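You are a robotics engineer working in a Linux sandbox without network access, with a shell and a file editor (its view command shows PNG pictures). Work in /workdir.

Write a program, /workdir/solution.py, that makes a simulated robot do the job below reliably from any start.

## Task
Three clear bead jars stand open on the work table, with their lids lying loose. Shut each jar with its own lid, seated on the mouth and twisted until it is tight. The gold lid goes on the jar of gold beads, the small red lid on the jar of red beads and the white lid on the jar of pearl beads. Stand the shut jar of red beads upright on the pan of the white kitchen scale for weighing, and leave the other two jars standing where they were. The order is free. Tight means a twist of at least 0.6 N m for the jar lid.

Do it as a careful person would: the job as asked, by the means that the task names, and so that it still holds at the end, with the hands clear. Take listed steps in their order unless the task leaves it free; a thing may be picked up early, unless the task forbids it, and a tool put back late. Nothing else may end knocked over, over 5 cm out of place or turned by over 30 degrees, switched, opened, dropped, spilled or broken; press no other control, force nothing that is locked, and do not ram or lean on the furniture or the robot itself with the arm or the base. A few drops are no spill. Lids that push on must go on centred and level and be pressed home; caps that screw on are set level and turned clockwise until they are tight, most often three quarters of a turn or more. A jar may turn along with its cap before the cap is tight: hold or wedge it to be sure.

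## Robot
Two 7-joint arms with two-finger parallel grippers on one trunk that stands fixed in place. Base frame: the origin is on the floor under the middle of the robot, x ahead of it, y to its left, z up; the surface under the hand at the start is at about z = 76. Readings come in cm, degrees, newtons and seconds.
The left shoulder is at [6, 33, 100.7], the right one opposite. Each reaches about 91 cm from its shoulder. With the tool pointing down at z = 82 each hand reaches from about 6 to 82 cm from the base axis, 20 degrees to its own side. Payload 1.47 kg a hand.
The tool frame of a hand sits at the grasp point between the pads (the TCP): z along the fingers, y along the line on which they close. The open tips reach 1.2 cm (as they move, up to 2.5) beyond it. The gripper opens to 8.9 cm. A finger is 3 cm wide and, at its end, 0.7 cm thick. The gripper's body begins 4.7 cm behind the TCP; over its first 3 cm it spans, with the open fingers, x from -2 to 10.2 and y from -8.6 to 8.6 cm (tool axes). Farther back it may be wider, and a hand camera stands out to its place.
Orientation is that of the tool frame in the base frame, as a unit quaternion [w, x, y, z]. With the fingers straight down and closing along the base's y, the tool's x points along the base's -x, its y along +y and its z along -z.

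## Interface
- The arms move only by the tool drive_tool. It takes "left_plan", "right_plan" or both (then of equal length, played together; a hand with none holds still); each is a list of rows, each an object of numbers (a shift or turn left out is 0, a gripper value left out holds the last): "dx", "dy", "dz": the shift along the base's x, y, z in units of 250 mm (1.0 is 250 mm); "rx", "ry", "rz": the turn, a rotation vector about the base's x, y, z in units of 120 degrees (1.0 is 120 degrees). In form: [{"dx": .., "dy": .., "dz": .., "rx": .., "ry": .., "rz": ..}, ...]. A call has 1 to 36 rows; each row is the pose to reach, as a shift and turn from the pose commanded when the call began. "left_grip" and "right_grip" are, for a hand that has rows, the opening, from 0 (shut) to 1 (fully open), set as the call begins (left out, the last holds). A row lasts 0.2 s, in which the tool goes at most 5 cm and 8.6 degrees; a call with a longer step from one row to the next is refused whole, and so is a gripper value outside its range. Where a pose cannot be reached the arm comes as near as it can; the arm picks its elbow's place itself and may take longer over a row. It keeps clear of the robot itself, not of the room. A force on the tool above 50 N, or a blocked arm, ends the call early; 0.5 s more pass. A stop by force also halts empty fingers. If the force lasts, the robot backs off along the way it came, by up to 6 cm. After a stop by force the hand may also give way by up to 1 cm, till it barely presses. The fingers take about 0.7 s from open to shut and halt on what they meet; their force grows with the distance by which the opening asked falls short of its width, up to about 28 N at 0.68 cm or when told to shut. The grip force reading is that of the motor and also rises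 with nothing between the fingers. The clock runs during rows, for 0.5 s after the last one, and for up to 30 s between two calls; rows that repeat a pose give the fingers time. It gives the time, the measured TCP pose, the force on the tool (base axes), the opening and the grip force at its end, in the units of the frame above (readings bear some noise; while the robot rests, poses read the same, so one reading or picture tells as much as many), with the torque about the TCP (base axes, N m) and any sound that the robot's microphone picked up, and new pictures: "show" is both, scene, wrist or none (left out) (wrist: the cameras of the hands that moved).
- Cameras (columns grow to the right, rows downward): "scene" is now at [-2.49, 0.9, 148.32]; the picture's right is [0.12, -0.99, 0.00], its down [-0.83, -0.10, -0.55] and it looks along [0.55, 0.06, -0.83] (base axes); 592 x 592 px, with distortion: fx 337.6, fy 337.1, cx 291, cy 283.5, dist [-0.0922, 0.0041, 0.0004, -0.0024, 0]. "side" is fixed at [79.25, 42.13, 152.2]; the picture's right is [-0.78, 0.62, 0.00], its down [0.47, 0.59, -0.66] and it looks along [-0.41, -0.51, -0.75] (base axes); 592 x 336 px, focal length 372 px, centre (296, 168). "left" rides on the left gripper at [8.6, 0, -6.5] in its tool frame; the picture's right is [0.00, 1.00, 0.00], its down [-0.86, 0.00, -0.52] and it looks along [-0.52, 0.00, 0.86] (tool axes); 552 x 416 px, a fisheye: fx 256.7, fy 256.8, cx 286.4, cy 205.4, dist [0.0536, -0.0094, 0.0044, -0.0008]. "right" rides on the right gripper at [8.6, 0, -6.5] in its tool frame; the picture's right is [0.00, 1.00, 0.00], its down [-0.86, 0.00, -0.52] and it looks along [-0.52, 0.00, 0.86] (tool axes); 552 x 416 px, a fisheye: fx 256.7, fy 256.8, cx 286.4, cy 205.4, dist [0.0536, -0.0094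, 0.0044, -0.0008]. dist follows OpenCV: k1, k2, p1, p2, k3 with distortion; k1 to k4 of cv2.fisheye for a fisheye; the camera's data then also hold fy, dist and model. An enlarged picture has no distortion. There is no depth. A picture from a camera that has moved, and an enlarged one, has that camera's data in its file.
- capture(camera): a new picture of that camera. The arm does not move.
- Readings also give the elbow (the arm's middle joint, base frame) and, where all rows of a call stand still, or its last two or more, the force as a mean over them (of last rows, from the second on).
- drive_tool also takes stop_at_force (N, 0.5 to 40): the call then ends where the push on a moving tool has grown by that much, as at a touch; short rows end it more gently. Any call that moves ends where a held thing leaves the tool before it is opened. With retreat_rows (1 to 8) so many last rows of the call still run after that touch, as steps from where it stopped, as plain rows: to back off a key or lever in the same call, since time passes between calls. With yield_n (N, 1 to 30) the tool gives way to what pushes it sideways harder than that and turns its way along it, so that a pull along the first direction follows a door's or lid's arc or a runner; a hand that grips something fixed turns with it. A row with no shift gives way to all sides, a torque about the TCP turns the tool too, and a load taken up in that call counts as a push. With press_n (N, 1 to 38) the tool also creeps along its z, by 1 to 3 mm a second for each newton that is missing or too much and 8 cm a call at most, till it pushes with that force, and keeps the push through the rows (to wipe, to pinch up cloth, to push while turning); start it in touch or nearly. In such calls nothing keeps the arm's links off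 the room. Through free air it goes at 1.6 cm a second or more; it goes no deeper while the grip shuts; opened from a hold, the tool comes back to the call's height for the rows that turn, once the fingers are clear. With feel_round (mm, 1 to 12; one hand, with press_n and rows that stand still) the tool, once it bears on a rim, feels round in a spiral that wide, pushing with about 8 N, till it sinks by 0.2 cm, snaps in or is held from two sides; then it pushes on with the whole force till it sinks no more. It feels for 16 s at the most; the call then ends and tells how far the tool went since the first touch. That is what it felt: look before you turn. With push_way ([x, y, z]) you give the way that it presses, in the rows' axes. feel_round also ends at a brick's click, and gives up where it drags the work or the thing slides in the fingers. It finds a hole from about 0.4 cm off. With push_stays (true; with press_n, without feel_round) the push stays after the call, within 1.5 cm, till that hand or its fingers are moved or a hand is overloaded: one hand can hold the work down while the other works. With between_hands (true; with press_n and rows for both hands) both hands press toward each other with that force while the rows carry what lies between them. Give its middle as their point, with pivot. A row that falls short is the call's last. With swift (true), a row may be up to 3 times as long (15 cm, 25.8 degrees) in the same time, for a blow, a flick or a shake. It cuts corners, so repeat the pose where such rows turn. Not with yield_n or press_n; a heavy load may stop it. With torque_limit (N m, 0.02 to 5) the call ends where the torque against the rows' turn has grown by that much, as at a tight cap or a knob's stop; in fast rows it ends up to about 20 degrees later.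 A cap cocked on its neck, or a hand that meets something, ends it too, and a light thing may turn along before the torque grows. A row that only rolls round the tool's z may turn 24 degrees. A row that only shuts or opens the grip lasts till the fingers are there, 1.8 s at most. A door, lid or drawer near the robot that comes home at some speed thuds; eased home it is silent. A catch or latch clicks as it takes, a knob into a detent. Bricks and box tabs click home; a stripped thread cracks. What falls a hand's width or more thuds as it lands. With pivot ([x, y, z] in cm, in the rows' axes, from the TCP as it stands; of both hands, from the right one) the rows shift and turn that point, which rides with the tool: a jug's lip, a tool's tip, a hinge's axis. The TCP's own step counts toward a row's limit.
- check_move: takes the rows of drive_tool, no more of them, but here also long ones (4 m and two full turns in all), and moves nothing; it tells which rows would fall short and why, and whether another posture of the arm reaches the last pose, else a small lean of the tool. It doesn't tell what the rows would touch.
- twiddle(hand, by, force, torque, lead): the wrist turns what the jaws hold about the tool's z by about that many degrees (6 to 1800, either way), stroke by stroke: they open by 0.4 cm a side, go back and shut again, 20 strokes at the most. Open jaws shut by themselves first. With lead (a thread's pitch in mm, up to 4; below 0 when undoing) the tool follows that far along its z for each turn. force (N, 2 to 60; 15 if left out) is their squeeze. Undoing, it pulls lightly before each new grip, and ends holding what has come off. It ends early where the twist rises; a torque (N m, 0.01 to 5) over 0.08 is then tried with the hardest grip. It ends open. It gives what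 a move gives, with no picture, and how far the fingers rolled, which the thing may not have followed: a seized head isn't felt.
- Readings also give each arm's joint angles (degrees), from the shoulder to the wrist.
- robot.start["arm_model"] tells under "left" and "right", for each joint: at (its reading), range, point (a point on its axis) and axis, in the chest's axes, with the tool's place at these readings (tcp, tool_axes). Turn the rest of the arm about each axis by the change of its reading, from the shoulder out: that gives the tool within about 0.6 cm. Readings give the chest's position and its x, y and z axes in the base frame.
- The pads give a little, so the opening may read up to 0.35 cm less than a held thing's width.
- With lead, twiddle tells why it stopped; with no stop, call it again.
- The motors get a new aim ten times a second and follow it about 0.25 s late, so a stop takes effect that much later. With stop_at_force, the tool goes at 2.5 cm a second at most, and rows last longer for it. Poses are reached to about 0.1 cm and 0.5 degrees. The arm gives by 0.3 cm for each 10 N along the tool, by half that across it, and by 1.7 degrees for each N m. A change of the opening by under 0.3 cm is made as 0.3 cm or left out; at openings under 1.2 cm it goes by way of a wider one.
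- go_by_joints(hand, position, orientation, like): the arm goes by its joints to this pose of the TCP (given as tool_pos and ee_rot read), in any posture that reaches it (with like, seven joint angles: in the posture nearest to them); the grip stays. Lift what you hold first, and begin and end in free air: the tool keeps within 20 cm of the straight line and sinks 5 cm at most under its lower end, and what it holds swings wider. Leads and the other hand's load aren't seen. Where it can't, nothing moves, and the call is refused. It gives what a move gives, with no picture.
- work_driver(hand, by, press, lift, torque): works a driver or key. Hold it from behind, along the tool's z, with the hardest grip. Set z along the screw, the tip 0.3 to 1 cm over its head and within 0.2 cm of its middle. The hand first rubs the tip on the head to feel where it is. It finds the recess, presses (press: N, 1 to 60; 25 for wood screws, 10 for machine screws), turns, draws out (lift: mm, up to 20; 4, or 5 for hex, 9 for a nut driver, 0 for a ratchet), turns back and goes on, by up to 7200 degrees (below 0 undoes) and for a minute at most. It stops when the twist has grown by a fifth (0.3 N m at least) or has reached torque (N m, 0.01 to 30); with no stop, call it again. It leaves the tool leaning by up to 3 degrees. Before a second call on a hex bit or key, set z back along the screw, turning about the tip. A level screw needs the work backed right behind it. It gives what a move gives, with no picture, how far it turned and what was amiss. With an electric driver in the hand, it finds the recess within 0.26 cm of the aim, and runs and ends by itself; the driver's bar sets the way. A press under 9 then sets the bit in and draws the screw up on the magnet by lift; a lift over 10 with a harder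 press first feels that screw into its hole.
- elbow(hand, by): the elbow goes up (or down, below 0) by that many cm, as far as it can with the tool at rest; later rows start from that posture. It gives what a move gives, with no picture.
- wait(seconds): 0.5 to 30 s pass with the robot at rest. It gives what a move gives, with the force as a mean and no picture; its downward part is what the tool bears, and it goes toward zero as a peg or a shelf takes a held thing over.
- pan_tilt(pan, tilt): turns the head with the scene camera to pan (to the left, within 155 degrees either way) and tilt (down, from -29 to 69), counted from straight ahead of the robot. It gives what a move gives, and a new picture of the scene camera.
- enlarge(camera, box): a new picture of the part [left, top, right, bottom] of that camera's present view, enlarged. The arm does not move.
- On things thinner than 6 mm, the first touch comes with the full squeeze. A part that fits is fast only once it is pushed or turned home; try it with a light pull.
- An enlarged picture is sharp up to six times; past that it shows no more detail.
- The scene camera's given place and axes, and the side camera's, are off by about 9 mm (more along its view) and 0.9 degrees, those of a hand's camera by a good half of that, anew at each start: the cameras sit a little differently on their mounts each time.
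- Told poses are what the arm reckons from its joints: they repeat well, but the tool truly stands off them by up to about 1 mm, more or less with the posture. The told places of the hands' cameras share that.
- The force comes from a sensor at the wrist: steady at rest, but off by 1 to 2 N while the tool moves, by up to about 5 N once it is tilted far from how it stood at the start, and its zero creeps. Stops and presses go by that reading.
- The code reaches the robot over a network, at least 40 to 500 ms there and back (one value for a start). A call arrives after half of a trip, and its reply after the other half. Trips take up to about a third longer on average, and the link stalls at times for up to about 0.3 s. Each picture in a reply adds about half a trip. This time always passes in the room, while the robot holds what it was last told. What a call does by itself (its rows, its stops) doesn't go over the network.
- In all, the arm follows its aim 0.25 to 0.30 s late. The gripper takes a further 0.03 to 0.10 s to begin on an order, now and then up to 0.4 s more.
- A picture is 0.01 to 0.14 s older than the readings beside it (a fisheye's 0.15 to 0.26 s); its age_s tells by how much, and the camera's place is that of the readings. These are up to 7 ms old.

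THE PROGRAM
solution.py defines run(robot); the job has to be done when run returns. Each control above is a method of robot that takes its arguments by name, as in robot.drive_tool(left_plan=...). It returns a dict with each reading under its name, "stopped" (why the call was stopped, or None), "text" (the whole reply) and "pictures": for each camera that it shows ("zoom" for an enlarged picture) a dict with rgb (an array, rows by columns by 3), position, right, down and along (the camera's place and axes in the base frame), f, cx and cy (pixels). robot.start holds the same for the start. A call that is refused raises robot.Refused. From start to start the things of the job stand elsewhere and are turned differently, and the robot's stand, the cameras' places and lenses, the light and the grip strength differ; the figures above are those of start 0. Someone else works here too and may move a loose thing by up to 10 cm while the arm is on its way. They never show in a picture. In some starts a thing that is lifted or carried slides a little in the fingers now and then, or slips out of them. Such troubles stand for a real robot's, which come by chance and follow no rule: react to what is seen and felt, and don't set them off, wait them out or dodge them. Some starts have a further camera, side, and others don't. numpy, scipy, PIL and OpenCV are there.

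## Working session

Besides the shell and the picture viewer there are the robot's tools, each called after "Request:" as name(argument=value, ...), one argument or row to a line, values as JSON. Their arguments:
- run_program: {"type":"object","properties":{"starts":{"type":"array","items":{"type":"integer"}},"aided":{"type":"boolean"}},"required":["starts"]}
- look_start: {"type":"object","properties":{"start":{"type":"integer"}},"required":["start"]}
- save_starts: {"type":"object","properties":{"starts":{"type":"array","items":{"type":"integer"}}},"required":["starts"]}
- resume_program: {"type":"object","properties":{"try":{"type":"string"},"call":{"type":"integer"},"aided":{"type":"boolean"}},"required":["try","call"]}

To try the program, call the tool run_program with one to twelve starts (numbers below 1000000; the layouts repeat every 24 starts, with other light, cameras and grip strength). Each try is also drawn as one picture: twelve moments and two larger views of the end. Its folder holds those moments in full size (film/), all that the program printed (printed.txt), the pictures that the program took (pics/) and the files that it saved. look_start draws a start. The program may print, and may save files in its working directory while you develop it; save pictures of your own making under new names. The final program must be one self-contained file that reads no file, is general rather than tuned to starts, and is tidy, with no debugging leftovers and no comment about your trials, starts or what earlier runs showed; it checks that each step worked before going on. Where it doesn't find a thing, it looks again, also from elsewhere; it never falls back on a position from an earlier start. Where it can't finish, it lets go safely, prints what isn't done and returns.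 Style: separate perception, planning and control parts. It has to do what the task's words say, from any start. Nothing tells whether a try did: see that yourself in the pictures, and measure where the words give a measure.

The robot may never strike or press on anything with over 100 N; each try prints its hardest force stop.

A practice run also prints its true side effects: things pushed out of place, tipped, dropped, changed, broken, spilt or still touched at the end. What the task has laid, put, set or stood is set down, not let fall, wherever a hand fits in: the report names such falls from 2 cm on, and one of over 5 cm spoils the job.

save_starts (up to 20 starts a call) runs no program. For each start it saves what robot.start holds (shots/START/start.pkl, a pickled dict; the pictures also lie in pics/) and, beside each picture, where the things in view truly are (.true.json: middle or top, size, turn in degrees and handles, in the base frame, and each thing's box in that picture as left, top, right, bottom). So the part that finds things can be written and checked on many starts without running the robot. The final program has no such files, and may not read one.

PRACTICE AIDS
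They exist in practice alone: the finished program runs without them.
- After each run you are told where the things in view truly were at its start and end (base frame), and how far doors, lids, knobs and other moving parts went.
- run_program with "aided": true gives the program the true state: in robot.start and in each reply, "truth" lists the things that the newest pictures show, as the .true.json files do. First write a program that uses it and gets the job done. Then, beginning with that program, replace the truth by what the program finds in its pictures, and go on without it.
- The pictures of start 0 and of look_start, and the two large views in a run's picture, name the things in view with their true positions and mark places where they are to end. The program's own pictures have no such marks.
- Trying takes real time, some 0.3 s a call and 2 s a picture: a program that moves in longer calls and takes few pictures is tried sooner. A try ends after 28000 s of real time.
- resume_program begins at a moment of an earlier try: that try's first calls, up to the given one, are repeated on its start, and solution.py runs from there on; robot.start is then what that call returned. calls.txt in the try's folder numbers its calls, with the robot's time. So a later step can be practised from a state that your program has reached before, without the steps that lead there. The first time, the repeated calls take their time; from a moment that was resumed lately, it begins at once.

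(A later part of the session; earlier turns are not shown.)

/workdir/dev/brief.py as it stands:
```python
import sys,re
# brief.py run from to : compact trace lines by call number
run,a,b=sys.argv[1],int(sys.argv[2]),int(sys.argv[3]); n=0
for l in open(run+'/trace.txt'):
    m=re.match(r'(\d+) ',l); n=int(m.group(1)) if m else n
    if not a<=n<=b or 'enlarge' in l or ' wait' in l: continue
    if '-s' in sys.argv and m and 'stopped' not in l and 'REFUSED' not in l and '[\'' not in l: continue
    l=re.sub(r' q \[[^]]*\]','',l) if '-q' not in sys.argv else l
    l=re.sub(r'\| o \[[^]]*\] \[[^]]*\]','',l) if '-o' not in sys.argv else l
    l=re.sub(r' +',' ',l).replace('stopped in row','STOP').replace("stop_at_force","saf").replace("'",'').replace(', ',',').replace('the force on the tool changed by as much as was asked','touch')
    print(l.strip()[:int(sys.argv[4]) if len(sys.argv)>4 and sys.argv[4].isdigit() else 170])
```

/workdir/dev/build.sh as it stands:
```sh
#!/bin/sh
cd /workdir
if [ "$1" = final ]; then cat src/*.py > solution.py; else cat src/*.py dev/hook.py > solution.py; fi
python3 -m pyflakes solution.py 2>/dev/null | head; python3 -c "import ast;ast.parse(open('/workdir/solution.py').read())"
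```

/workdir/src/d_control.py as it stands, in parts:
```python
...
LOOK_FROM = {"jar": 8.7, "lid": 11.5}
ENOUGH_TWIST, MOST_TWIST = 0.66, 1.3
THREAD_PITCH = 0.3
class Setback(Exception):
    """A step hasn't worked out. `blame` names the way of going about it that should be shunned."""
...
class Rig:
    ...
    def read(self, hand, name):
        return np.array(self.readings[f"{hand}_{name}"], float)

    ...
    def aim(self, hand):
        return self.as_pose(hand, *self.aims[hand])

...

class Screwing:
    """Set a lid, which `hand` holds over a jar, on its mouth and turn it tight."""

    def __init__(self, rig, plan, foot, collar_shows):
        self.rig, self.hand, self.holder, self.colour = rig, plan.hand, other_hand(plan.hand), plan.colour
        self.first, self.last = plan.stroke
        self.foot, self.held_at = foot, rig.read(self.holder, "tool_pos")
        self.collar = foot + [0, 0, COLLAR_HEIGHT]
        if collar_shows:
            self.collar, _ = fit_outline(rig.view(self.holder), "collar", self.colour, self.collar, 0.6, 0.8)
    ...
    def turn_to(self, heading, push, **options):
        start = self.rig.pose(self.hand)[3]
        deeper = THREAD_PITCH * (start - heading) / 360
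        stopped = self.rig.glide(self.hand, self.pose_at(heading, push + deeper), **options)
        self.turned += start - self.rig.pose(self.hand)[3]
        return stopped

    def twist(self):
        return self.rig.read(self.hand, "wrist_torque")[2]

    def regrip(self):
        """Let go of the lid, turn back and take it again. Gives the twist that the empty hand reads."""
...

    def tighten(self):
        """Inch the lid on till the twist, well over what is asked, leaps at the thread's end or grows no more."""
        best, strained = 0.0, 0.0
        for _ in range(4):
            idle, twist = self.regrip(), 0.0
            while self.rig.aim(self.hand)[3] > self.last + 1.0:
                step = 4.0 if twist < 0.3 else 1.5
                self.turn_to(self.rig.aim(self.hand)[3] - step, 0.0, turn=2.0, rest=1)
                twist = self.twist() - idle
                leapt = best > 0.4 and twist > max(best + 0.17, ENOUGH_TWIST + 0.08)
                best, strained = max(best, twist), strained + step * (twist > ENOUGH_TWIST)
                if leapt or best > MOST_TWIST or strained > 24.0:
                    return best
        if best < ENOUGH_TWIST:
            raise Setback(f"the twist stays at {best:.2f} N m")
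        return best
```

```bash
cd /workdir && python3 dev/tight.py runs/021_start* runs/020_start* | cut -c1-900
```

```text
start14 w tcp-true [0.02 0.03] foot-true [-0.25  0.11]: bind -0.21 | /28.1N 7:0.31 6:0.33 4:0.36 3:0.40 1:0.41 0:0.44 -1:0.46 -3:0.46 -4:0.44 -6:0.46 -7:0.77
start14 g tcp-true [ 0.03 -0.03] foot-true [ 0.01 -0.25]: bind -0.40 | /27.7N 117:0.48 116:0.52 115:0.58 114:0.64 112:0.70 111:0.77 109:0.83 108:0.89 106:0.95 105:1.00 104:1.05 102:1.07 101:1.07 99:1.04 97:0.96 96:0.94 94:1.00 93:1.08 92:1.10 90:1.09 89:1.09
start14 r tcp-true [-0.1   0.09] foot-true [-0.09  0.02]: bind -0.21 | /27.9N 47:0.39 46:0.42 44:0.45 43:0.48 41:0.52 40:0.55 39:0.58 37:0.60 36:0.60 34:0.61 33:0.61 31:0.75 30:1.00
start15 w tcp-true [ 0.06 -0.05] foot-true [-0.23 -0.04]: bind -0.22 | /27.9N 57:0.34 56:0.35 54:0.39 53:0.41 51:0.43 50:0.47 48:0.47 47:0.48 45:0.48 44:0.48 43:0.71 41:0.73 40:0.92
start15 g tcp-true [0.05 0.1 ] foot-true [-0.15  0.12]: bind -0.32 | /27.6N -3:0.48 -4:0.52 -5:0.59 -7:0.65 -8:0.72 -10:0.77 -11:0.76 -13:0.39 -14:0.65 -16:0.39 -17:0.73 -18:0.76 -20:0.69 -21:0.83 -23:0.86 -24:0.90 -26:0.95 -27:0.98 -29:1.03 -30:1.06 -32:1.12 -33:1.13 -35:1.10 -36:1.12
start15 r tcp-true [ 0.01 -0.12] foot-true [-0.33  0.03]: bind -0.22 | /28.0N 27:0.39 26:0.40 24:0.44 23:0.48 21:0.52 20:0.55 19:0.58 17:0.59 16:0.59 14:0.60 13:0.60 12:0.79
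start16 r tcp-true [-0.03 -0.03] foot-true [-0.1  -0.06]: bind -0.20 | /28.2N -83:0.38 -84:0.42 -85:0.45 -87:0.48 -88:0.51 -90:0.54 -91:0.58 -93:0.61 -94:0.60 -96:0.60 -97:0.61 -98:0.77 -99:0.99
start16 w tcp-true [-0.17 -0.05] foot-true [-0.14  0.03]: bind -0.31 | /27.9N 7:0.35 6:0.37 4:0.41 3:0.43 1:0.45 0:0.47 -2:0.47 -3:0.47 -4:0.47 -6:0.68 -6:1.07
start16 g tcp-true [-0.06 -0.07] foot-true [-0.15 -0.05]: bind -0.37 | /28.0N 38:0.51 36:0.54 35:0.61 33:0.67 32:0.74 31:0.78 29:0.85 28:0.91 26:0.96 25:0.90 24:0.96 22:0.89 20:0.80 19:0.72 17:0.68 16:0.78 15:0.94 13:1.04 12:1.04 10:1.05
start17 w tcp-true [ 0.03 -0.04] foot-true [ 0.02 -0.13]: bind -0.20 | /27.5N 97:0.32 95:0.33 94:0.35 93:0.39 91:0.40 90:0.45 88:0.43 87:0.45 85:0.45 84:0.45 83:0.71 82:0.98
start17 g tcp-true [0.1  0.03] foot-true [-0.03  0.04]: bind -0.35 | /28.0N 18:0.50 16:0.54 15:0.63 13:0.67 12:0.74 11:0.78 9:0.84 8:0.91 6:0.96 5:1.05 4:1.06 2:1.09 1:1.10 -1:1.10 -2:1.10 -4:1.12 -6:1.13 -7:0.86 -8:1.13 -10:1.14
start17 r tcp-true [ 0.08 -0.05] foot-true [-0.02  0.08]: bind -0.23 | /27.9N -33:0.37 -34:0.40 -35:0.44 -37:0.49 -39:0.51 -40:0.52 -41:0.58 -43:0.60 -44:0.60 -46:0.59 -47:0.60 -49:0.81
start18 w tcp-true [ 0.01 -0.02] foot-true [ 0.04 -0.43]: bind -0.18 | /27.8N 117:0.32 115:0.35 114:0.37 113:0.38 111:0.42 110:0.44 108:0.45 107:0.43 105:0.45 104:0.46 103:0.73 101:0.71 99:0.45 99:0.73 97:0.87 96:0.94 94:0.99 93:1.05 92:1.12 90:1.22 89:1.25 88:1.31
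start18 r tcp-true [ 0.01 -0.02] foot-true [-0.05 -0.03]: bind -0.25 | /27.9N 37:0.36 36:0.39 34:0.41 33:0.46 31:0.49 30:0.52 29:0.55 27:0.58 26:0.58 24:0.58 22:0.56 21:0.77
start18 g tcp-true [0.02 0.05] foot-true [ 0.1  -0.43]: bind -0.37 | /27.7N 128:0.45 127:0.48 125:0.55 124:0.60 122:0.68 121:0.74 118:0.38 117:0.30 116:0.55 115:0.77 113:0.83 112:0.82 111:0.93 109:0.95 108:0.95 106:0.89 105:0.89 103:0.89 101:0.96 100:1.03 99:1.07 97:1.08 96:1.09 94:1.08
start19 r tcp-true [0.06 0.08] foot-true [0.05 0.07]: bind -0.32 | /27.5N 48:0.39 46:0.40 45:0.45 43:0.47 42:0.49 40:0.55 39:0.57 37:0.59 36:0.59 34:0.60 33:0.60 32:0.70 30:0.60 29:0.88
start19 w tcp-true [ 0.09 -0.1 ] foot-true [-0.09  0.02]: bind -0.23 | /27.7N -13:0.32 -14:0.35 -16:0.38 -17:0.40 -19:0.43 -20:0.46 -21:0.46 -23:0.46 -25:0.46 -26:0.50 -27:0.82
start19 g tcp-true [-0.07 -0.09] foot-true [ 0.08 -0.01]: bind -0.42 | /28.4N -52:0.52 -54:0.60 -55:0.63 -56:0.68 -58:0.74 -59:0.79 -61:0.84 -62:0.90 -64:0.94 -65:1.00 -66:1.02 -68:1.06 -69:1.06 -71:0.98 -72:0.96 -74:0.95 -75:0.95 -77:1.06 -78:1.10 -80:1.13 -81:1.12
start20 w tcp-true [ 0.02 -0.04] foot-true [0.04 0.07]: bind -0.23 | /28.2N 127:0.33 126:0.37 124:0.39 123:0.42 122:0.45 120:0.47 119:0.49 117:0.48 116:0.47 114:0.50 113:0.77
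start20 g tcp-true [-0.14  0.01] foot-true [-0.08 -0.01]: bind -0.39 | /28.1N -2:0.50 -4:0.56 -5:0.62 -7:0.67 -8:0.73 -10:0.79 -11:0.85 -12:0.90 -14:0.96 -15:1.01 -17:0.93 -18:0.88 -20:0.94 -21:1.01 -23:1.08 -24:1.11 -26:1.12 -27:1.12 -28:1.12 -30:1.18
start20 r tcp-true [0.02 0.08] foot-true [0.02 0.01]: bind -0.30 | /27.7N -73:0.35 -74:0.39 -76:0.42 -77:0.45 -79:0.50 -80:0.52 -82:0.54 -83:0.58 -84:0.59 -86:0.59 -87:0.60 -89:0.61 -90:0.96
start21 r tcp-true [0.09 0.09] foot-true [-0.01  0.05]: bind -0.21 | /27.5N 47:0.38 46:0.41 44:0.43 43:0.47 41:0.50 40:0.53 38:0.57 37:0.61 35:0.61 34:0.61 32:0.61 31:0.66 30:0.80 28:0.95 27:0.86 25:0.90 24:0.95 22:1.01 21:1.11 20:1.23 19:1.30 17:1.36
start21 w tcp-true [-0.13  0.06] foot-true [0.02 0.09]: bind -0.13 | /28.3N 127:0.33 125:0.35 124:0.37 123:0.41 121:0.42 120:0.46 118:0.47 117:0.47 115:0.47 114:0.47 113:0.78
start21 g tcp-true [-0.15 -0.08] foot-true [-0.1  -0.04]: bind -0.35 | /27.6N -2:0.48 -4:0.55 -5:0.59 -7:0.66 -8:0.73 -9:0.78 -11:0.84 -12:0.90 -14:0.94 -15:0.89 -17:0.84 -18:0.89 -20:0.81 -21:0.93 -23:0.79 -24:0.89 -26:0.69 -28:0.73 -29:0.60 -31:0.66 -32:0.76 -33:0.91 -35:0.99
start22 g tcp-true [-0.01  0.1 ] foot-true [ 0.11 -0.1 ]: bind -0.42 | /28.1N 118:0.53 116:0.58 115:0.62 114:0.67 112:0.74 111:0.82 110:0.86 108:0.92 107:0.98 105:1.05 104:1.10 102:1.12 101:1.11 99:1.12 98:1.12 97:1.28 95:1.19 93:1.22 92:1.10 90:1.17 89:1.12
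start22 w tcp-true [-0.01  0.12] foot-true [ 0.08 -0.01]: bind -0.23 | /27.9N 127:0.34 126:0.37 124:0.39 123:0.43 121:0.44 120:0.47 119:0.46 117:0.46 115:0.46 114:0.66 113:0.90
start22 r tcp-true [-0.04 -0.03] foot-true [-0.09 -0.06]: bind -0.23 | /27.9N 37:0.39 36:0.41 34:0.44 33:0.47 31:0.51 30:0.53 28:0.58 27:0.60 26:0.59 24:0.60 23:0.59 21:0.77 21:1.12
start23 r tcp-true [-0.03 -0.02] foot-true [-0.14  0.05]: bind -0.25 | /27.2N 37:0.37 36:0.41 34:0.44 33:0.46 31:0.50 30:0.54 29:0.56 27:0.59 26:0.59 24:0.59 22:0.59 21:0.70 20:0.76 19:1.02
start23 w tcp-true [0.03 0.01] foot-true [ 0.09 -0.02]: bind -0.24 | /27.6N 57:0.33 55:0.36 54:0.39 53:0.41 51:0.43 50:0.45 48:0.46 47:0.46 45:0.46 44:0.49 43:0.94
start23 g tcp-true [-0.05 -0.03] foot-true [-0.17 -0.01]: bind -0.39 | /27.9N 28:0.51 26:0.58 25:0.64 23:0.69 22:0.74 20:0.74 19:0.43 17:0.76 16:0.82 15:0.88 13:0.92 12:0.96 10:0.97 9:1.07 8:1.10 6:1.12 5:1.14 3:1.12 1:1.14 0:1.19 -1:1.20
start10 g tcp-true [-0.15  0.  ] foot-true [-0.27 -0.05]: bind -0.32 | /28.3N 28:0.52 26:0.56 25:0.63 24:0.68 22:0.73 21:0.74 19:0.78 18:0.83 16:0.89 15:0.93 14:0.97 12:1.02 11:1.06 9:1.10 8:1.13 6:1.14 5:1.13 3:1.11 2:1.17 0:1.23 -1:1.26
start10 w tcp-true [0.01 0.03] foot-true [-0.08 -0.26]: bind -0.17 | /27.7N 97:0.33 96:0.38 94:0.39 93:0.42 91:0.46 90:0.47 88:0.47 87:0.47 85:0.48 84:0.56 83:0.91
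start10 r tcp-true [-0.1  -0.08] foot-true [-0.07 -0.03]: bind -0.22 | /28.3N 47:0.39 46:0.43 44:0.46 43:0.50 41:0.52 40:0.54 39:0.57 37:0.59 36:0.60 34:0.60 33:0.59 32:0.91
start11 g tcp-true [0.04 0.  ] foot-true [ 0.02 -0.2 ]: bind -0.36 | /27.8N 108:0.48 106:0.55 105:0.60 103:0.65 102:0.71 101:0.78 99:0.83 98:0.89 97:0.94 95:0.98 94:1.01 92:1.05 91:1.10 89:1.10 88:1.10 86:1.10 85:1.10 83:1.22 82:1.26 81:1.14
start11 w tcp-true [ 0.17 -0.17] foot-true [-0.05 -0.09]: bind -0.14 | /27.7N 17:0.34 15:0.36 14:0.38 13:0.40 11:0.43 10:0.47 8:0.48 7:0.46 5:0.48 4:0.47 3:0.83
start11 r tcp-true [-0.06 -0.14] foot-true [-0.04 -0.11]: bind -0.20 | /27.7N 27:0.32 26:0.36 24:0.39 23:0.42 21:0.47 20:0.49 18:0.53 17:0.57 15:0.57 14:0.57 12:0.57 11:0.57 10:0.87
start12 w tcp-true [ 0.   -0.04] foot-true [0.05 0.03]: bind -0.25 | /27.7N 117:0.33 116:0.35 114:0.37 113:0.40 111:0.43 110:0.45 108:0.47 107:0.46 105:0.47 104:0.48 103:0.76
start12 g tcp-true [ 0.03 -0.12] foot-true [-0.15 -0.03]: bind -0.32 | /27.5N 28:0.48 26:0.55 25:0.60 23:0.66 22:0.71 20:0.79 19:0.83 18:0.91 16:0.96 15:1.02 14:1.08 12:1.10 11:1.10 9:1.11 7:1.11 6:1.13 5:1.12 3:1.03 1:0.98 -0:0.96
start12 r tcp-true [-0.01  0.09] foot-true [ 0.07 -0.08]: bind -0.20 | /27.7N -33:0.37 -34:0.42 -35:0.45 -37:0.50 -38:0.52 -40:0.54 -41:0.58 -43:0.61 -44:0.61 -46:0.59 -47:0.60 -48:0.82
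start13 g tcp-true [-0.08 -0.04] foot-true [-0.11  0.  ]: bind -0.33 | /27.6N 18:0.50 16:0.55 15:0.60 13:0.66 12:0.73 10:0.79 9:0.84 8:0.91 7:0.97 5:1.02 4:1.09 2:1.11 0:1.12 -1:1.12 -2:1.13 -4:1.22 -5:1.24 -7:1.22 -8:1.22 -10:1.15 -11:1.15
start13 w tcp-true [-0.05  0.  ] foot-true [-0.01  0.03]: bind -0.23 | /28.0N 97:0.34 96:0.37 94:0.40 93:0.42 91:0.45 90:0.47 88:0.47 87:0.47 85:0.47 84:0.64 83:0.86
start13 r tcp-true [0.15 0.04] foot-true [ 0.11 -0.15]: bind -0.24 | /28.0N 27:0.39 26:0.41 24:0.44 23:0.48 22:0.53 20:0.56 19:0.58 17:0.60 16:0.60 14:0.60 13:0.59 11:0.69 10:0.83 9:1.01
_start6 g tcp-true [-0.07 -0.05] foot-true [-0.06  0.02]: bind -0.36 | /27.4N 127:0.48 126:0.54 125:0.61 123:0.66 122:0.70 121:0.77 119:0.84 118:0.89 116:0.95 115:0.98 114:0.97 112:0.90 110:1.00 109:1.03 108:1.08 106:1.11 104:1.11 103:1.11 102:1.12 100:1.15 99:1.12
_start6 r tcp-true [-0.04 -0.06] foot-true [ 0.02 -0.03]: bind -0.26 | /27.0N 47:0.38 46:0.39 44:0.45 43:0.47 42:0.51 40:0.54 39:0.57 37:0.58 35:0.59 34:0.60 33:0.60 31:0.80
_start6 w tcp-true [-0.04 -0.09] foot-true [-0.11 -0.02]: bind -0.30 | /27.9N -13:0.35 -14:0.37 -15:0.41 -17:0.43 -18:0.44 -20:0.47 -21:0.48 -23:0.48 -24:0.48 -26:0.57 -26:0.82
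```

```bash
cd /workdir && ls runs/021_start21 && cat runs/021_start21/printed.txt && ls runs/021_start21/film && cat shots/0/pics/*scene.true.json | head -80
```

```text
calls.txt
film
film.png
pics
printed.txt
solution.py
trace.txt
The red lid is on: turned 285 degrees, to 1.35 N m.
The white lid is on: turned 272 degrees, to 0.78 N m.
The gold lid is on: turned 284 degrees, to 0.98 N m.
All three jars are shut, and the red one is on the scale.
00_0s.png
01_23s.png
02_44s.png
03_94s.png
04_128s.png
05_156s.png
06_195s.png
07_234s.png
08_289s.png
09_360s.png
10_426s.png
11_517s.png
{"time_s": 0.0, "things": [{"name": "gold bead jar", "centre": [53.5, 17.1, 80.4], "size": [5.4, 5.4, 8.8], "yaw": -15.0, "tilt": 0, "foot_top_z": [76.0, 84.8], "box": [240, 233, 262, 266]}, {"name": "red bead jar", "centre": [52.7, 1.2, 80.4], "size": [5.4, 5.4, 8.8], "yaw": -135.0, "tilt": 0, "foot_top_z": [76.0, 84.8], "box": [301, 238, 322, 272]}, {"name": "pearl bead jar", "centre": [49.1, -8.3, 80.4], "size": [5.4, 5.4, 8.8], "yaw": 147.0, "tilt": 0, "foot_top_z": [76.0, 84.8], "box": [335, 253, 359, 287]}, {"name": "kitchen scale pan", "top": [50.8, -27.0, 77.8], "size": [10.6, 9.0], "yaw": -90.0}, {"name": "kitchen scale", "centre": [49.0, -27.0, 76.9], "size": [13.0, 17.0, 1.8], "yaw": -90.0, "tilt": 0, "foot_top_z": [76.0, 77.8], "box": [392, 255, 447, 313]}, {"name": "kitchen scale tare button", "centre": [42.3, -31.2, 77.9], "handles": [[42.3, -31.2, 78.1]], "moves": "slides", "axis": [0.0, 0.0, -1.0], "now": -0.0, "shut_open": [0.0, 0.2], "box": [435, 301, 443, 308]}, {"name": "jar lid", "centre": [46.0, 14.0, 76.6], "size": [4.6, 4.6, 1.3], "yaw": -90.0, "tilt": 0, "foot_top_z": [76.0, 77.3], "box": [250, 272, 269, 289]}, {"name": "jar lid", "centre": [67.0, -21.0, 76.6], "size":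 [4.6, 4.6, 1.3], "yaw": -90.0, "tilt": 0, "foot_top_z": [76.0, 77.3], "box": [382, 224, 398, 239]}, {"name": "jar lid", "centre": [57.0, 26.0, 76.6], "size": [4.6, 4.6, 1.3], "yaw": -90.0, "tilt": 0, "foot_top_z": [76.0, 77.3], "box": [215, 238, 231, 253]}]}
```

```bash
cd /workdir && python3 - <<'EOF'
import re
p='src/d_control.py'
s=open(p).read()
old=s[s.index("    def tighten(self):"):]
new='''    def tighten(self):
        """Inch the lid on till the twist is well over what is asked and the thread is at its end.
        Turning that adds no twist is kept short, as the jar may be going round in the other hand."""
        twists, in_vain, at_end = [0.0], 0.0, False
        for _ in range(5):
            idle = self.regrip()
            while self.rig.aim(self.hand)[3] > self.last + 1.0:
                step = 4.0 if max(twists) < 0.3 else 1.5
                self.turn_to(self.rig.aim(self.hand)[3] - step, 0.2, turn=2.0, rest=1)
                twists.append(self.twist() - idle)
                best = max(twists)
                in_vain += step * (0.55 < best and twists[-1] < max(twists[:-1]) + 0.01)
                at_end = at_end or thread_has_ended(twists)
                if best > ENOUGH_TWIST and (at_end or best > MOST_TWIST or in_vain > 21.0):
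                    return best
        if max(twists) < ENOUGH_TWIST:
            raise Setback(f"the twist stays at {max(twists):.2f} N m")
        return max(twists)
'''
s=s.replace(old,new)
s=s.replace("ENOUGH_TWIST, MOST_TWIST = 0.66, 1.3","ENOUGH_TWIST, MOST_TWIST = 0.7, 1.25")
s=s.replace('''class Screwing:
''','''def thread_has_ended(twists):
    """Whether the twist, read at even steps, has levelled off at its height or has leapt as at a stop."""
    if len(twists) < 5 or max(twists[:-2]) < 0.4:
        return False
    return max(twists) - min(twists[-4:]) < 0.035 or twists[-1] - max(twists[:-2]) > 0.19


class Screwing:
''')
open(p,'w').write(s)
EOF
dev/build.sh; tail -22 src/d_control.py
```

```text
            if self.turn_to(self.last, 0.08, turn=5.0, torque_limit=0.25):
                return
        raise Setback("the thread doesn't take")

    def tighten(self):
        """Inch the lid on till the twist is well over what is asked and the thread is at its end.
        Turning that adds no twist is kept short, as the jar may be going round in the other hand."""
        twists, in_vain, at_end = [0.0], 0.0, False
        for _ in range(5):
            idle = self.regrip()
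            while self.rig.aim(self.hand)[3] > self.last + 1.0:
                step = 4.0 if max(twists) < 0.3 else 1.5
                self.turn_to(self.rig.aim(self.hand)[3] - step, 0.2, turn=2.0, rest=1)
                twists.append(self.twist() - idle)
                best = max(twists)
                in_vain += step * (0.55 < best and twists[-1] < max(twists[:-1]) + 0.01)
                at_end = at_end or thread_has_ended(twists)
                if best > ENOUGH_TWIST and (at_end or best > MOST_TWIST or in_vain > 21.0):
                    return best
        if max(twists) < ENOUGH_TWIST:
            raise Setback(f"the twist stays at {max(twists):.2f} N m")
        return max(twists)
```

Request:
run_program(
  starts=[21,18,16],
  aided=true,
)

```text
start 21: the program ran to its end; ended at 488 s after 260 calls; force stops 0; side effects: none; picture: runs/022_start21/film.png
truly, at the start (base frame, cm): gold bead jar middle [56.8, 10.3, 80.4], turned 89.0 degrees; red bead jar middle [42.3, -3.9, 80.4], turned 66.0 degrees; pearl bead jar middle [57.1, 1.4, 80.4], turned -127.0 degrees; kitchen scale pan top [45.8, -17.0, 77.8], turned -90.0 degrees; jar lid middle [41.0, 24.0, 76.6], turned -90.0 degrees; kitchen scale tare button middle [37.3, -21.2, 77.9], slid to -0.0 (shut 0.0, open 0.2); jar lid middle [52.0, 36.0, 76.6], turned -90.0 degrees; kitchen scale middle [44.0, -17.0, 76.9], turned -90.0 degrees; jar lid middle [62.0, -11.0, 76.6], turned -90.0 degrees; upper front lock middle [79.2, 23.2, 83.1], turned to -0.0 degrees (shut 0.0, open 80.0); front tripod leg middle [83.2, 23.4, 91.9], turned to -0.0 degrees (shut -1.0, open 16.0); front leg section middle [81.4, 23.3, 86.7], slid to -0.0 (shut 0.0, open 15.0)
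truly, at the end (base frame, cm): gold bead jar middle [56.7, 10.2, 80.4], turned 88.0 degrees; red bead jar middle [46.1, -16.9, 82.2], turned 66.0 degrees; pearl bead jar middle [57.2, 1.4, 80.4], turned -127.0 degrees; kitchen scale pan top [45.8, -17.0, 77.8], turned -90.0 degrees; jar lid middle [46.1, -16.9, 86.3], turned 0.0 degrees; kitchen scale tare button middle [37.3, -21.2, 77.9], slid to -0.0 (shut 0.0, open 0.2); teal floss reel middle [64.0, 55.5, 78.6], turned -90.0 degrees; pencil middle [62.5, -43.0, 76.4], turned -84.0 degrees; beading thread middle [61.1, -32.5, 76.0]; teal floss middle [66.1, 47.0, 76.1]; kitchen scale middle [44.0, -17.0, 76.9], turned -90.0 degrees
truly, parts that move: kitchen scale tare button slides from 0 (shut) to 2 (open) mm: -0 at the start, -0 to -0 on the way, -0 at the end; upper front lock turns from 0 (shut) to 80 (open) degrees: -0 at the start, -0 to -0 on the way, -0 at the end; front tripod leg turns from -1 (shut) to 16 (open) degrees: -0 at the start, -0 to -0 on the way, -0 at the end; front leg section slides from 0 (shut) to 150 (open) mm: -0 at the start, -0 to -0 on the way, -0 at the end; front leg foot section slides from 0 (shut) to 150 (open) mm: -0 at the start, -0 to -0 on the way, -0 at the end; lower front lock turns from 0 (shut) to 80 (open) degrees: -0 at the start, -0 to -0 on the way, -0 at the end; front leg brace turns from -2 (shut) to 60 (open) degrees: 0 at the start, 0 to 0 on the way, 0 at the end; tilt lock knob turns from 0 (shut) to 120 (open) degrees: 0 at the start, 0 to 0 on the way, 0 at the end
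The red lid is on: turned 272 degrees, to 0.84 N m.
The white lid is on: turned 272 degrees, to 0.85 N m.
The gold lid is on: turned 265 degrees, to 0.84 N m.
All three jars are shut, and the red one is on the scale.

start 18: the program ran to its end; ended at 493 s after 277 calls; force stops 0; side effects: none; picture: runs/022_start18/film.png
truly, at the start (base frame, cm): gold bead jar middle [59.5, -2.3, 80.4], turned -120.0 degrees; red bead jar middle [64.0, -15.4, 80.4], turned -66.0 degrees; pearl bead jar middle [47.0, 0.4, 80.4], turned 171.0 degrees; kitchen scale pan top [45.8, -32.0, 77.8], turned -90.0 degrees; kitchen scale middle [44.0, -32.0, 76.9], turned -90.0 degrees; kitchen scale tare button middle [37.3, -36.2, 77.9], slid to -0.0 (shut 0.0, open 0.2); jar lid middle [41.0, 9.0, 76.6], turned -90.0 degrees; jar lid middle [62.0, -26.0, 76.6], turned -90.0 degrees; jar lid middle [52.0, 21.0, 76.6], turned -90.0 degrees; needle stand middle [68.0, -42.0, 78.1], turned -90.0 degrees; teal tassel middle [75.1, -12.2, 76.6], turned 11.0 degrees
truly, at the end (base frame, cm): gold bead jar middle [59.4, -2.3, 80.4], turned -126.0 degrees; red bead jar middle [45.7, -32.0, 82.2], turned -66.0 degrees; pearl bead jar middle [46.9, 0.3, 80.4], turned 169.0 degrees; kitchen scale pan top [45.8, -32.0, 77.8], turned -90.0 degrees; jar lid middle [45.7, -32.0, 86.3], turned 60.0 degrees; kitchen scale tare button middle [37.3, -36.2, 77.9], slid to -0.0 (shut 0.0, open 0.2); kitchen scale middle [44.0, -32.0, 76.9], turned -90.0 degrees; beading thread middle [61.1, -47.5, 76.0]; teal floss reel middle [64.0, 40.5, 78.6], turned -90.0 degrees; pencil middle [62.5, -58.0, 76.4], turned -84.0 degrees; threaded needle middle [61.5, -35.0,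 76.0], turned -82.0 degrees; needle stand middle [68.0, -42.0, 78.1], turned -90.0 degrees; winder spindle middle [70.0, 49.0, 78.4], turned to 0.0 degrees (shut 0.0, open 360.0); teal floss middle [66.1, 32.0, 76.1]; winder crank middle [70.0, 57.3, 78.1], turned to 0.0 degrees (shut 0.0, open 360.0)
truly, parts that move: kitchen scale tare button slides from 0 (shut) to 2 (open) mm: -0 at the start, -0 to -0 on the way, -0 at the end; winder spindle turns from 0 (shut) to 360 (open) degrees: 0 at the start, 0 to 0 on the way, 0 at the end; winder crank turns from 0 (shut) to 360 (open) degrees: 0 at the start, 0 to 0 on the way, 0 at the end; upper front lock turns from 0 (shut) to 80 (open) degrees: -0 at the start, -0 to -0 on the way, -0 at the end; front leg section slides from 0 (shut) to 150 (open) mm: -0 at the start, -0 to -0 on the way, -0 at the end; front tripod leg turns from -1 (shut) to 16 (open) degrees: -0 at the start, -0 to -0 on the way, -0 at the end; lower front lock turns from 0 (shut) to 80 (open) degrees: -0 at the start, -0 to -0 on the way, -0 at the end; front leg foot section slides from 0 (shut) to 150 (open) mm: -0 at the start, -0 to -0 on the way, -0 at the end
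The white lid is on: turned 273 degrees, to 0.76 N m.
The red lid is on: turned 272 degrees, to 0.98 N m.
The gold lid is on: turned 287 degrees, to 1.11 N m.
All three jars are shut, and the red one is on the scale.

start 16: the program ran to its end; ended at 680 s after 362 calls; force stops 0; side effects: none; picture: runs/022_start16/film.png
truly, at the start (base frame, cm): gold bead jar middle [81.2, 15.6, 80.4], turned 7.0 degrees; red bead jar middle [53.7, -14.2, 80.4], turned 106.0 degrees; pearl bead jar middle [74.9, -3.7, 80.4], turned -16.0 degrees; kitchen scale pan top [65.8, -32.0, 77.8], turned -90.0 degrees; kitchen scale tare button middle [57.3, -36.2, 77.9], slid to -0.0 (shut 0.0, open 0.2); kitchen scale middle [64.0, -32.0, 76.9], turned -90.0 degrees; jar lid middle [61.0, 9.0, 76.6], turned -90.0 degrees
truly, at the end (base frame, cm): gold bead jar middle [81.1, 15.6, 80.4], turned 6.0 degrees; red bead jar middle [65.9, -31.7, 82.2], turned 105.0 degrees; pearl bead jar middle [74.9, -3.7, 80.4], turned -17.0 degrees; kitchen scale pan top [65.8, -32.0, 77.8], turned -90.0 degrees; kitchen scale tare button middle [57.3, -36.2, 77.9], slid to -0.0 (shut 0.0, open 0.2); jar lid middle [65.9, -31.7, 86.3], turned -1.0 degrees; kitchen scale middle [64.0, -32.0, 76.9], turned -90.0 degrees
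truly, parts that move: kitchen scale tare button slides from 0 (shut) to 2 (open) mm: -0 at the start, -0 to -0 on the way, -0 at the end; upper front lock turns from 0 (shut) to 80 (open) degrees: -0 at the start, -0 to -0 on the way, -0 at the end; lower front lock turns from 0 (shut) to 80 (open) degrees: -0 at the start, -0 to -0 on the way, -0 at the end; front leg section slides from 0 (shut) to 150 (open) mm: -0 at the start, -0 to -0 on the way, -0 at the end; front leg foot section slides from 0 (shut) to 150 (open) mm: -0 at the start, -0 to -0 on the way, -0 at the end; front tripod leg turns from -1 (shut) to 16 (open) degrees: -0 at the start, -0 to -0 on the way, -0 at the end; front leg brace turns from -2 (shut) to 60 (open) degrees: 0 at the start, 0 to 0 on the way, 0 at the end; tilt lock knob turns from 0 (shut) to 120 (open) degrees: 0 at the start, 0 to 0 on the way, 0 at the end
The red lid is on: turned 273 degrees, to 0.88 N m.
The white lid is on: turned 272 degrees, to 0.91 N m.
The gold lid is on: turned 281 degrees, to 1.12 N m.
All three jars are shut, and the red one is on the scale.
```

```bash
cd /workdir && python3 dev/tight.py runs/022_start* | cut -c1-900
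```

```text
start16 r tcp-true [ 0.   -0.01] foot-true [-0.1  -0.11]: bind -0.23 | /28.0N 17:0.36(F6) 16:0.41(F6) 14:0.44(F6) 13:0.47(F7) 11:0.51(F7) 10:0.54(F7) 8:0.57(F6) 7:0.58(F7) 6:0.60(F7) 4:0.60(F7) 3:0.60(F7) 1:0.67(F6) 0:0.89(F7)
start16 w tcp-true [-0.18 -0.04] foot-true [-0.14  0.  ]: bind -0.21 | /27.7N 27:0.35 26:0.37 24:0.40 23:0.42 21:0.45 20:0.47 18:0.47 17:0.47 15:0.48 14:0.53 13:0.92
start16 g tcp-true [-0.08 -0.1 ] foot-true [-0.05 -0.06]: bind -0.37 | /27.9N 28:0.48 26:0.54 25:0.59 24:0.65 22:0.73 21:0.77 19:0.82 18:0.89 17:0.95 15:1.01 14:1.05 12:1.08 11:1.03 9:0.97 8:0.98 6:0.98 5:1.05 3:1.12 2:1.13 0:1.10 -1:1.12
start18 w tcp-true [ 0.02 -0.09] foot-true [ 0.03 -0.45]: bind -0.18 | /27.9N 117:0.29 115:0.33 114:0.35 112:0.39 111:0.40 110:0.43 108:0.44 107:0.45 105:0.45 104:0.45 102:0.48 101:0.74
start18 r tcp-true [-0.02 -0.05] foot-true [ 0.02 -0.04]: bind -0.15 | /27.3N 37:0.35 36:0.36 34:0.40 33:0.44 31:0.47 30:0.50 28:0.54 27:0.57 25:0.58 24:0.59 22:0.59 21:0.62 20:0.96
start18 g tcp-true [ 0.04 -0.02] foot-true [ 0.1  -0.45]: bind -0.37 | /27.7N 128:0.45 126:0.52 125:0.57 124:0.63 122:0.69 121:0.75 119:0.50 117:0.45 116:0.72 115:0.79 113:0.84 112:0.90 110:0.95 109:1.00 108:1.01 106:0.91 104:0.88 103:0.88 101:0.87 100:1.00 99:1.04 97:1.08 96:1.07 94:1.08 93:1.08
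start21 r tcp-true [-0.08 -0.02] foot-true [-0.04  0.03]: bind -0.22 | /27.5N 48:0.39 46:0.43(F7) 45:0.45(F7) 43:0.48(F8) 42:0.51(F8) 40:0.54 39:0.58 37:0.60 36:0.61 35:0.60 33:0.60 32:0.85
start21 w tcp-true [-0.08 -0.08] foot-true [ 0.04 -0.01]: bind -0.14 | /27.3N 127:0.34 125:0.36 124:0.38 123:0.41 121:0.43 120:0.47 118:0.48 117:0.47 115:0.46 114:0.48 113:0.85
start21 g tcp-true [-0.1  -0.02] foot-true [-0.02  0.06]: bind -0.31 | /27.3N -3:0.47(F6) -4:0.53 -6:0.60 -7:0.67(F6) -8:0.72(F6) -10:0.78 -11:0.84(F6) -13:0.84 -14:0.81 -16:0.81
```

```bash
cd /workdir && python3 - <<'EOF'
p='src/d_control.py'
s=open(p).read()
s=s.replace('''    return max(twists) - min(twists[-4:]) < 0.035 or twists[-1] - max(twists[:-2]) > 0.19
''','''    level = max(twists) - min(twists[-4:]) < 0.03 and max(twists) - twists[-1] < 0.015
    return level or twists[-1] - max(twists[:-2]) > 0.19
''')
open(p,'w').write(s)
EOF
dev/build.sh; python3 dev/brief.py runs/021_start15 0 400 200 -s 2>/dev/null | grep -n -i -B6 -A12 "held\|11.8" | head -60; cat runs/021_start15/printed.txt
```

```text
23-# fit_outline collar [64.05 0.79 83.38] 0.57 from [64.05 0.92 83.45] [0.3s]
24-# find_near (lid,gold) [67.04 21.12 76. ] believed [67.1 21.1 76. ] [0.1s]
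25-# find_things jr[ 77.56 -18.28 76. ] lg[67.07 21.08 76. ] jw[35.76 25.7 76. ] [2.1s]
26-# fit_outline lid [63.88 0.86 86.97] 0.53 from [64.01 0.77 86.76] [0.3s]
27-# measure_lid [-0.17 0.06 11.04] [0.4s]
28-120 t282.8 drive l 7 {saf: 3} [ 64.19 0.78 87.22 -30.02 90.22] F [-0.4,0.5,0.4] T [-0.08,-0.06,0.01] w 4.51 27.4 STOP 4 (left hand): touch; the commanded pose now li
29:121 t288.3 drive l 2 {press_n: 6,feel_round: 3} [ 64.25 0.9 86.6 -30.13 90.66] F [-1.0,-0.4,0.6] T [-0.06,-0.09,0.0] w 4.51 27.5 STOP 2 (left hand): it sank and bears again,or is held from two sides; 
30-# fit_outline lid [64.08 0.84 85.43] 0.51 from [64.12 0.82 85.3 ] [0.2s]
31-# measure_lid [-0.04 0.02 9.48] [0.3s]
32-# seat gold [64.25 0.9 ] z 86.60 heading -30 [0.7s]
33-# fit_outline lid [64.06 1.13 85.45] 0.54 from [64.25 0.9 85.45] [0.0s]
34-# find_axis [-0.19 0.23] [0.1s]
35-148 t342.7 drive l 13 {torque_limit: 0.25} [ 64. 1.01 86.6 -10.44 89.75] F [-0.9,-0.1,0.4] T [-0.13,-0.14,-0.32] w 4.51 28.3 STOP 4 (left hand): the torque grew by the amount asked; the commanded pose
36-# fit_outline lid [63.67 1.15 85.12] 0.69 from [64.06 0.93 85.29] [0.2s]
37-# measure_lid [-0.39 0.22 9.17] [0.3s]
38-# next_step CARRY (jar,red) right grip [ 77.05 -18.4 82.3 10. 70. ] goal [ 66. -19. 76.] cost 9.1 lift 3.2 [6.0s]
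39-# find_near (jar,red) [ 77.35 -18.25 76. ] believed [ 77.55 -18.31 76. ] [0.1s]
40-# find_things jr[ 77.57 -18.26 76. ] lr[ 77.03 -26.09 76. ] jg[63.95 1.11 76. ] jw[67. -9.47 76. ] [2.3s]
41:191 t428.4 drive r 4 {} [ 76.79 -18.37 85.48 9.99 69.78] F [0.5,-0.4,-0.1] T [0.05,-0.02,0.01] w 4.2 20.6 STOP 4 (right hand): the held thing left the tool; the commanded pose is now the measured one
42-# find_scale (array([ 58.95,-32.04]),np.float64(0.8)) [0.6s]
43-# find_things jr[ 77.42 -18.27 76. ] lr[ 77.09 -26.13 76. ] jg[63.91 1.16 76. ] jw[66.99 -9.5 76. ] [8.7s]
44-# next_step CARRY (jar,red) right grip [ 76.91 -18.27 82.3 0. 70. ] goal [ 66. -19. 76.] cost 9.1 lift 3.2 [1.2s]
45-# find_near (jar,red) [ 77.2 -18.22 76. ] believed [ 77.42 -18.27 76. ] [0.1s]
46-# find_things jr[ 77.44 -18.24 76. ] lr[ 77.03 -26.09 76. ] jg[63.94 1.11 76. ] jw[67. -9.47 76. ] [2.1s]
47-227 t520.1 drive r 13 {saf: 4} [ 65.54 -19.01 82.3 0.04 69.96] F [-0.2,-0.1,0.0] T [0.02,-0.05,0.0] w 5.33 27.1 STOP 12 (right hand): touch; the commanded pose now
48-# find_near (jar,red) [ 66.06 -18.95 76. ] believed [ 66. -19. 76.] [0.1s]
49-# find_things jr[ 66.27 -19. 76. ] lr[ 77.03 -26.09 76. ] jg[63.94 1.11 76. ] jw[67. -9.47 76. ] [2.3s]
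50-# next_step CARRY (lid,red) right grip [ 76.71 -26.78 79.04 60. 60. ] goal [ 72. -25. 76.] cost 2.6 lift 3.2 [2.5s]
51-# find_near (lid,red) [ 76.97 -26.11 76. ] believed [ 77.09 -26.13 76. ] [0.1s]
52-# find_things jr[ 66.26 -19.01 76. ] lr[ 77.03 -26.09 76. ] jg[63.94 1.11 76. ] jw[67.01 -9.49 76. ] [2.1s]
53-245 t563.9 drive r 13 {saf: 4} [ 71.64 -25.66 79.04 60.12 60.04] F [-0.8,0.0,0.2] T [-0.01,-0.08,-0.04] w 4.51 27.2 STOP 13 (right hand): touch; the commanded pose now
The white lid is on: turned 274 degrees, to 0.92 N m.
The gold lid is on: turned 286 degrees, to 1.12 N m.
Looking again, as the right hand has lost what it held.
The red lid is on: turned 272 degrees, to 0.79 N m.
Looking again, as the right hand was held up.
All three jars are shut, and the red one is on the scale.
```

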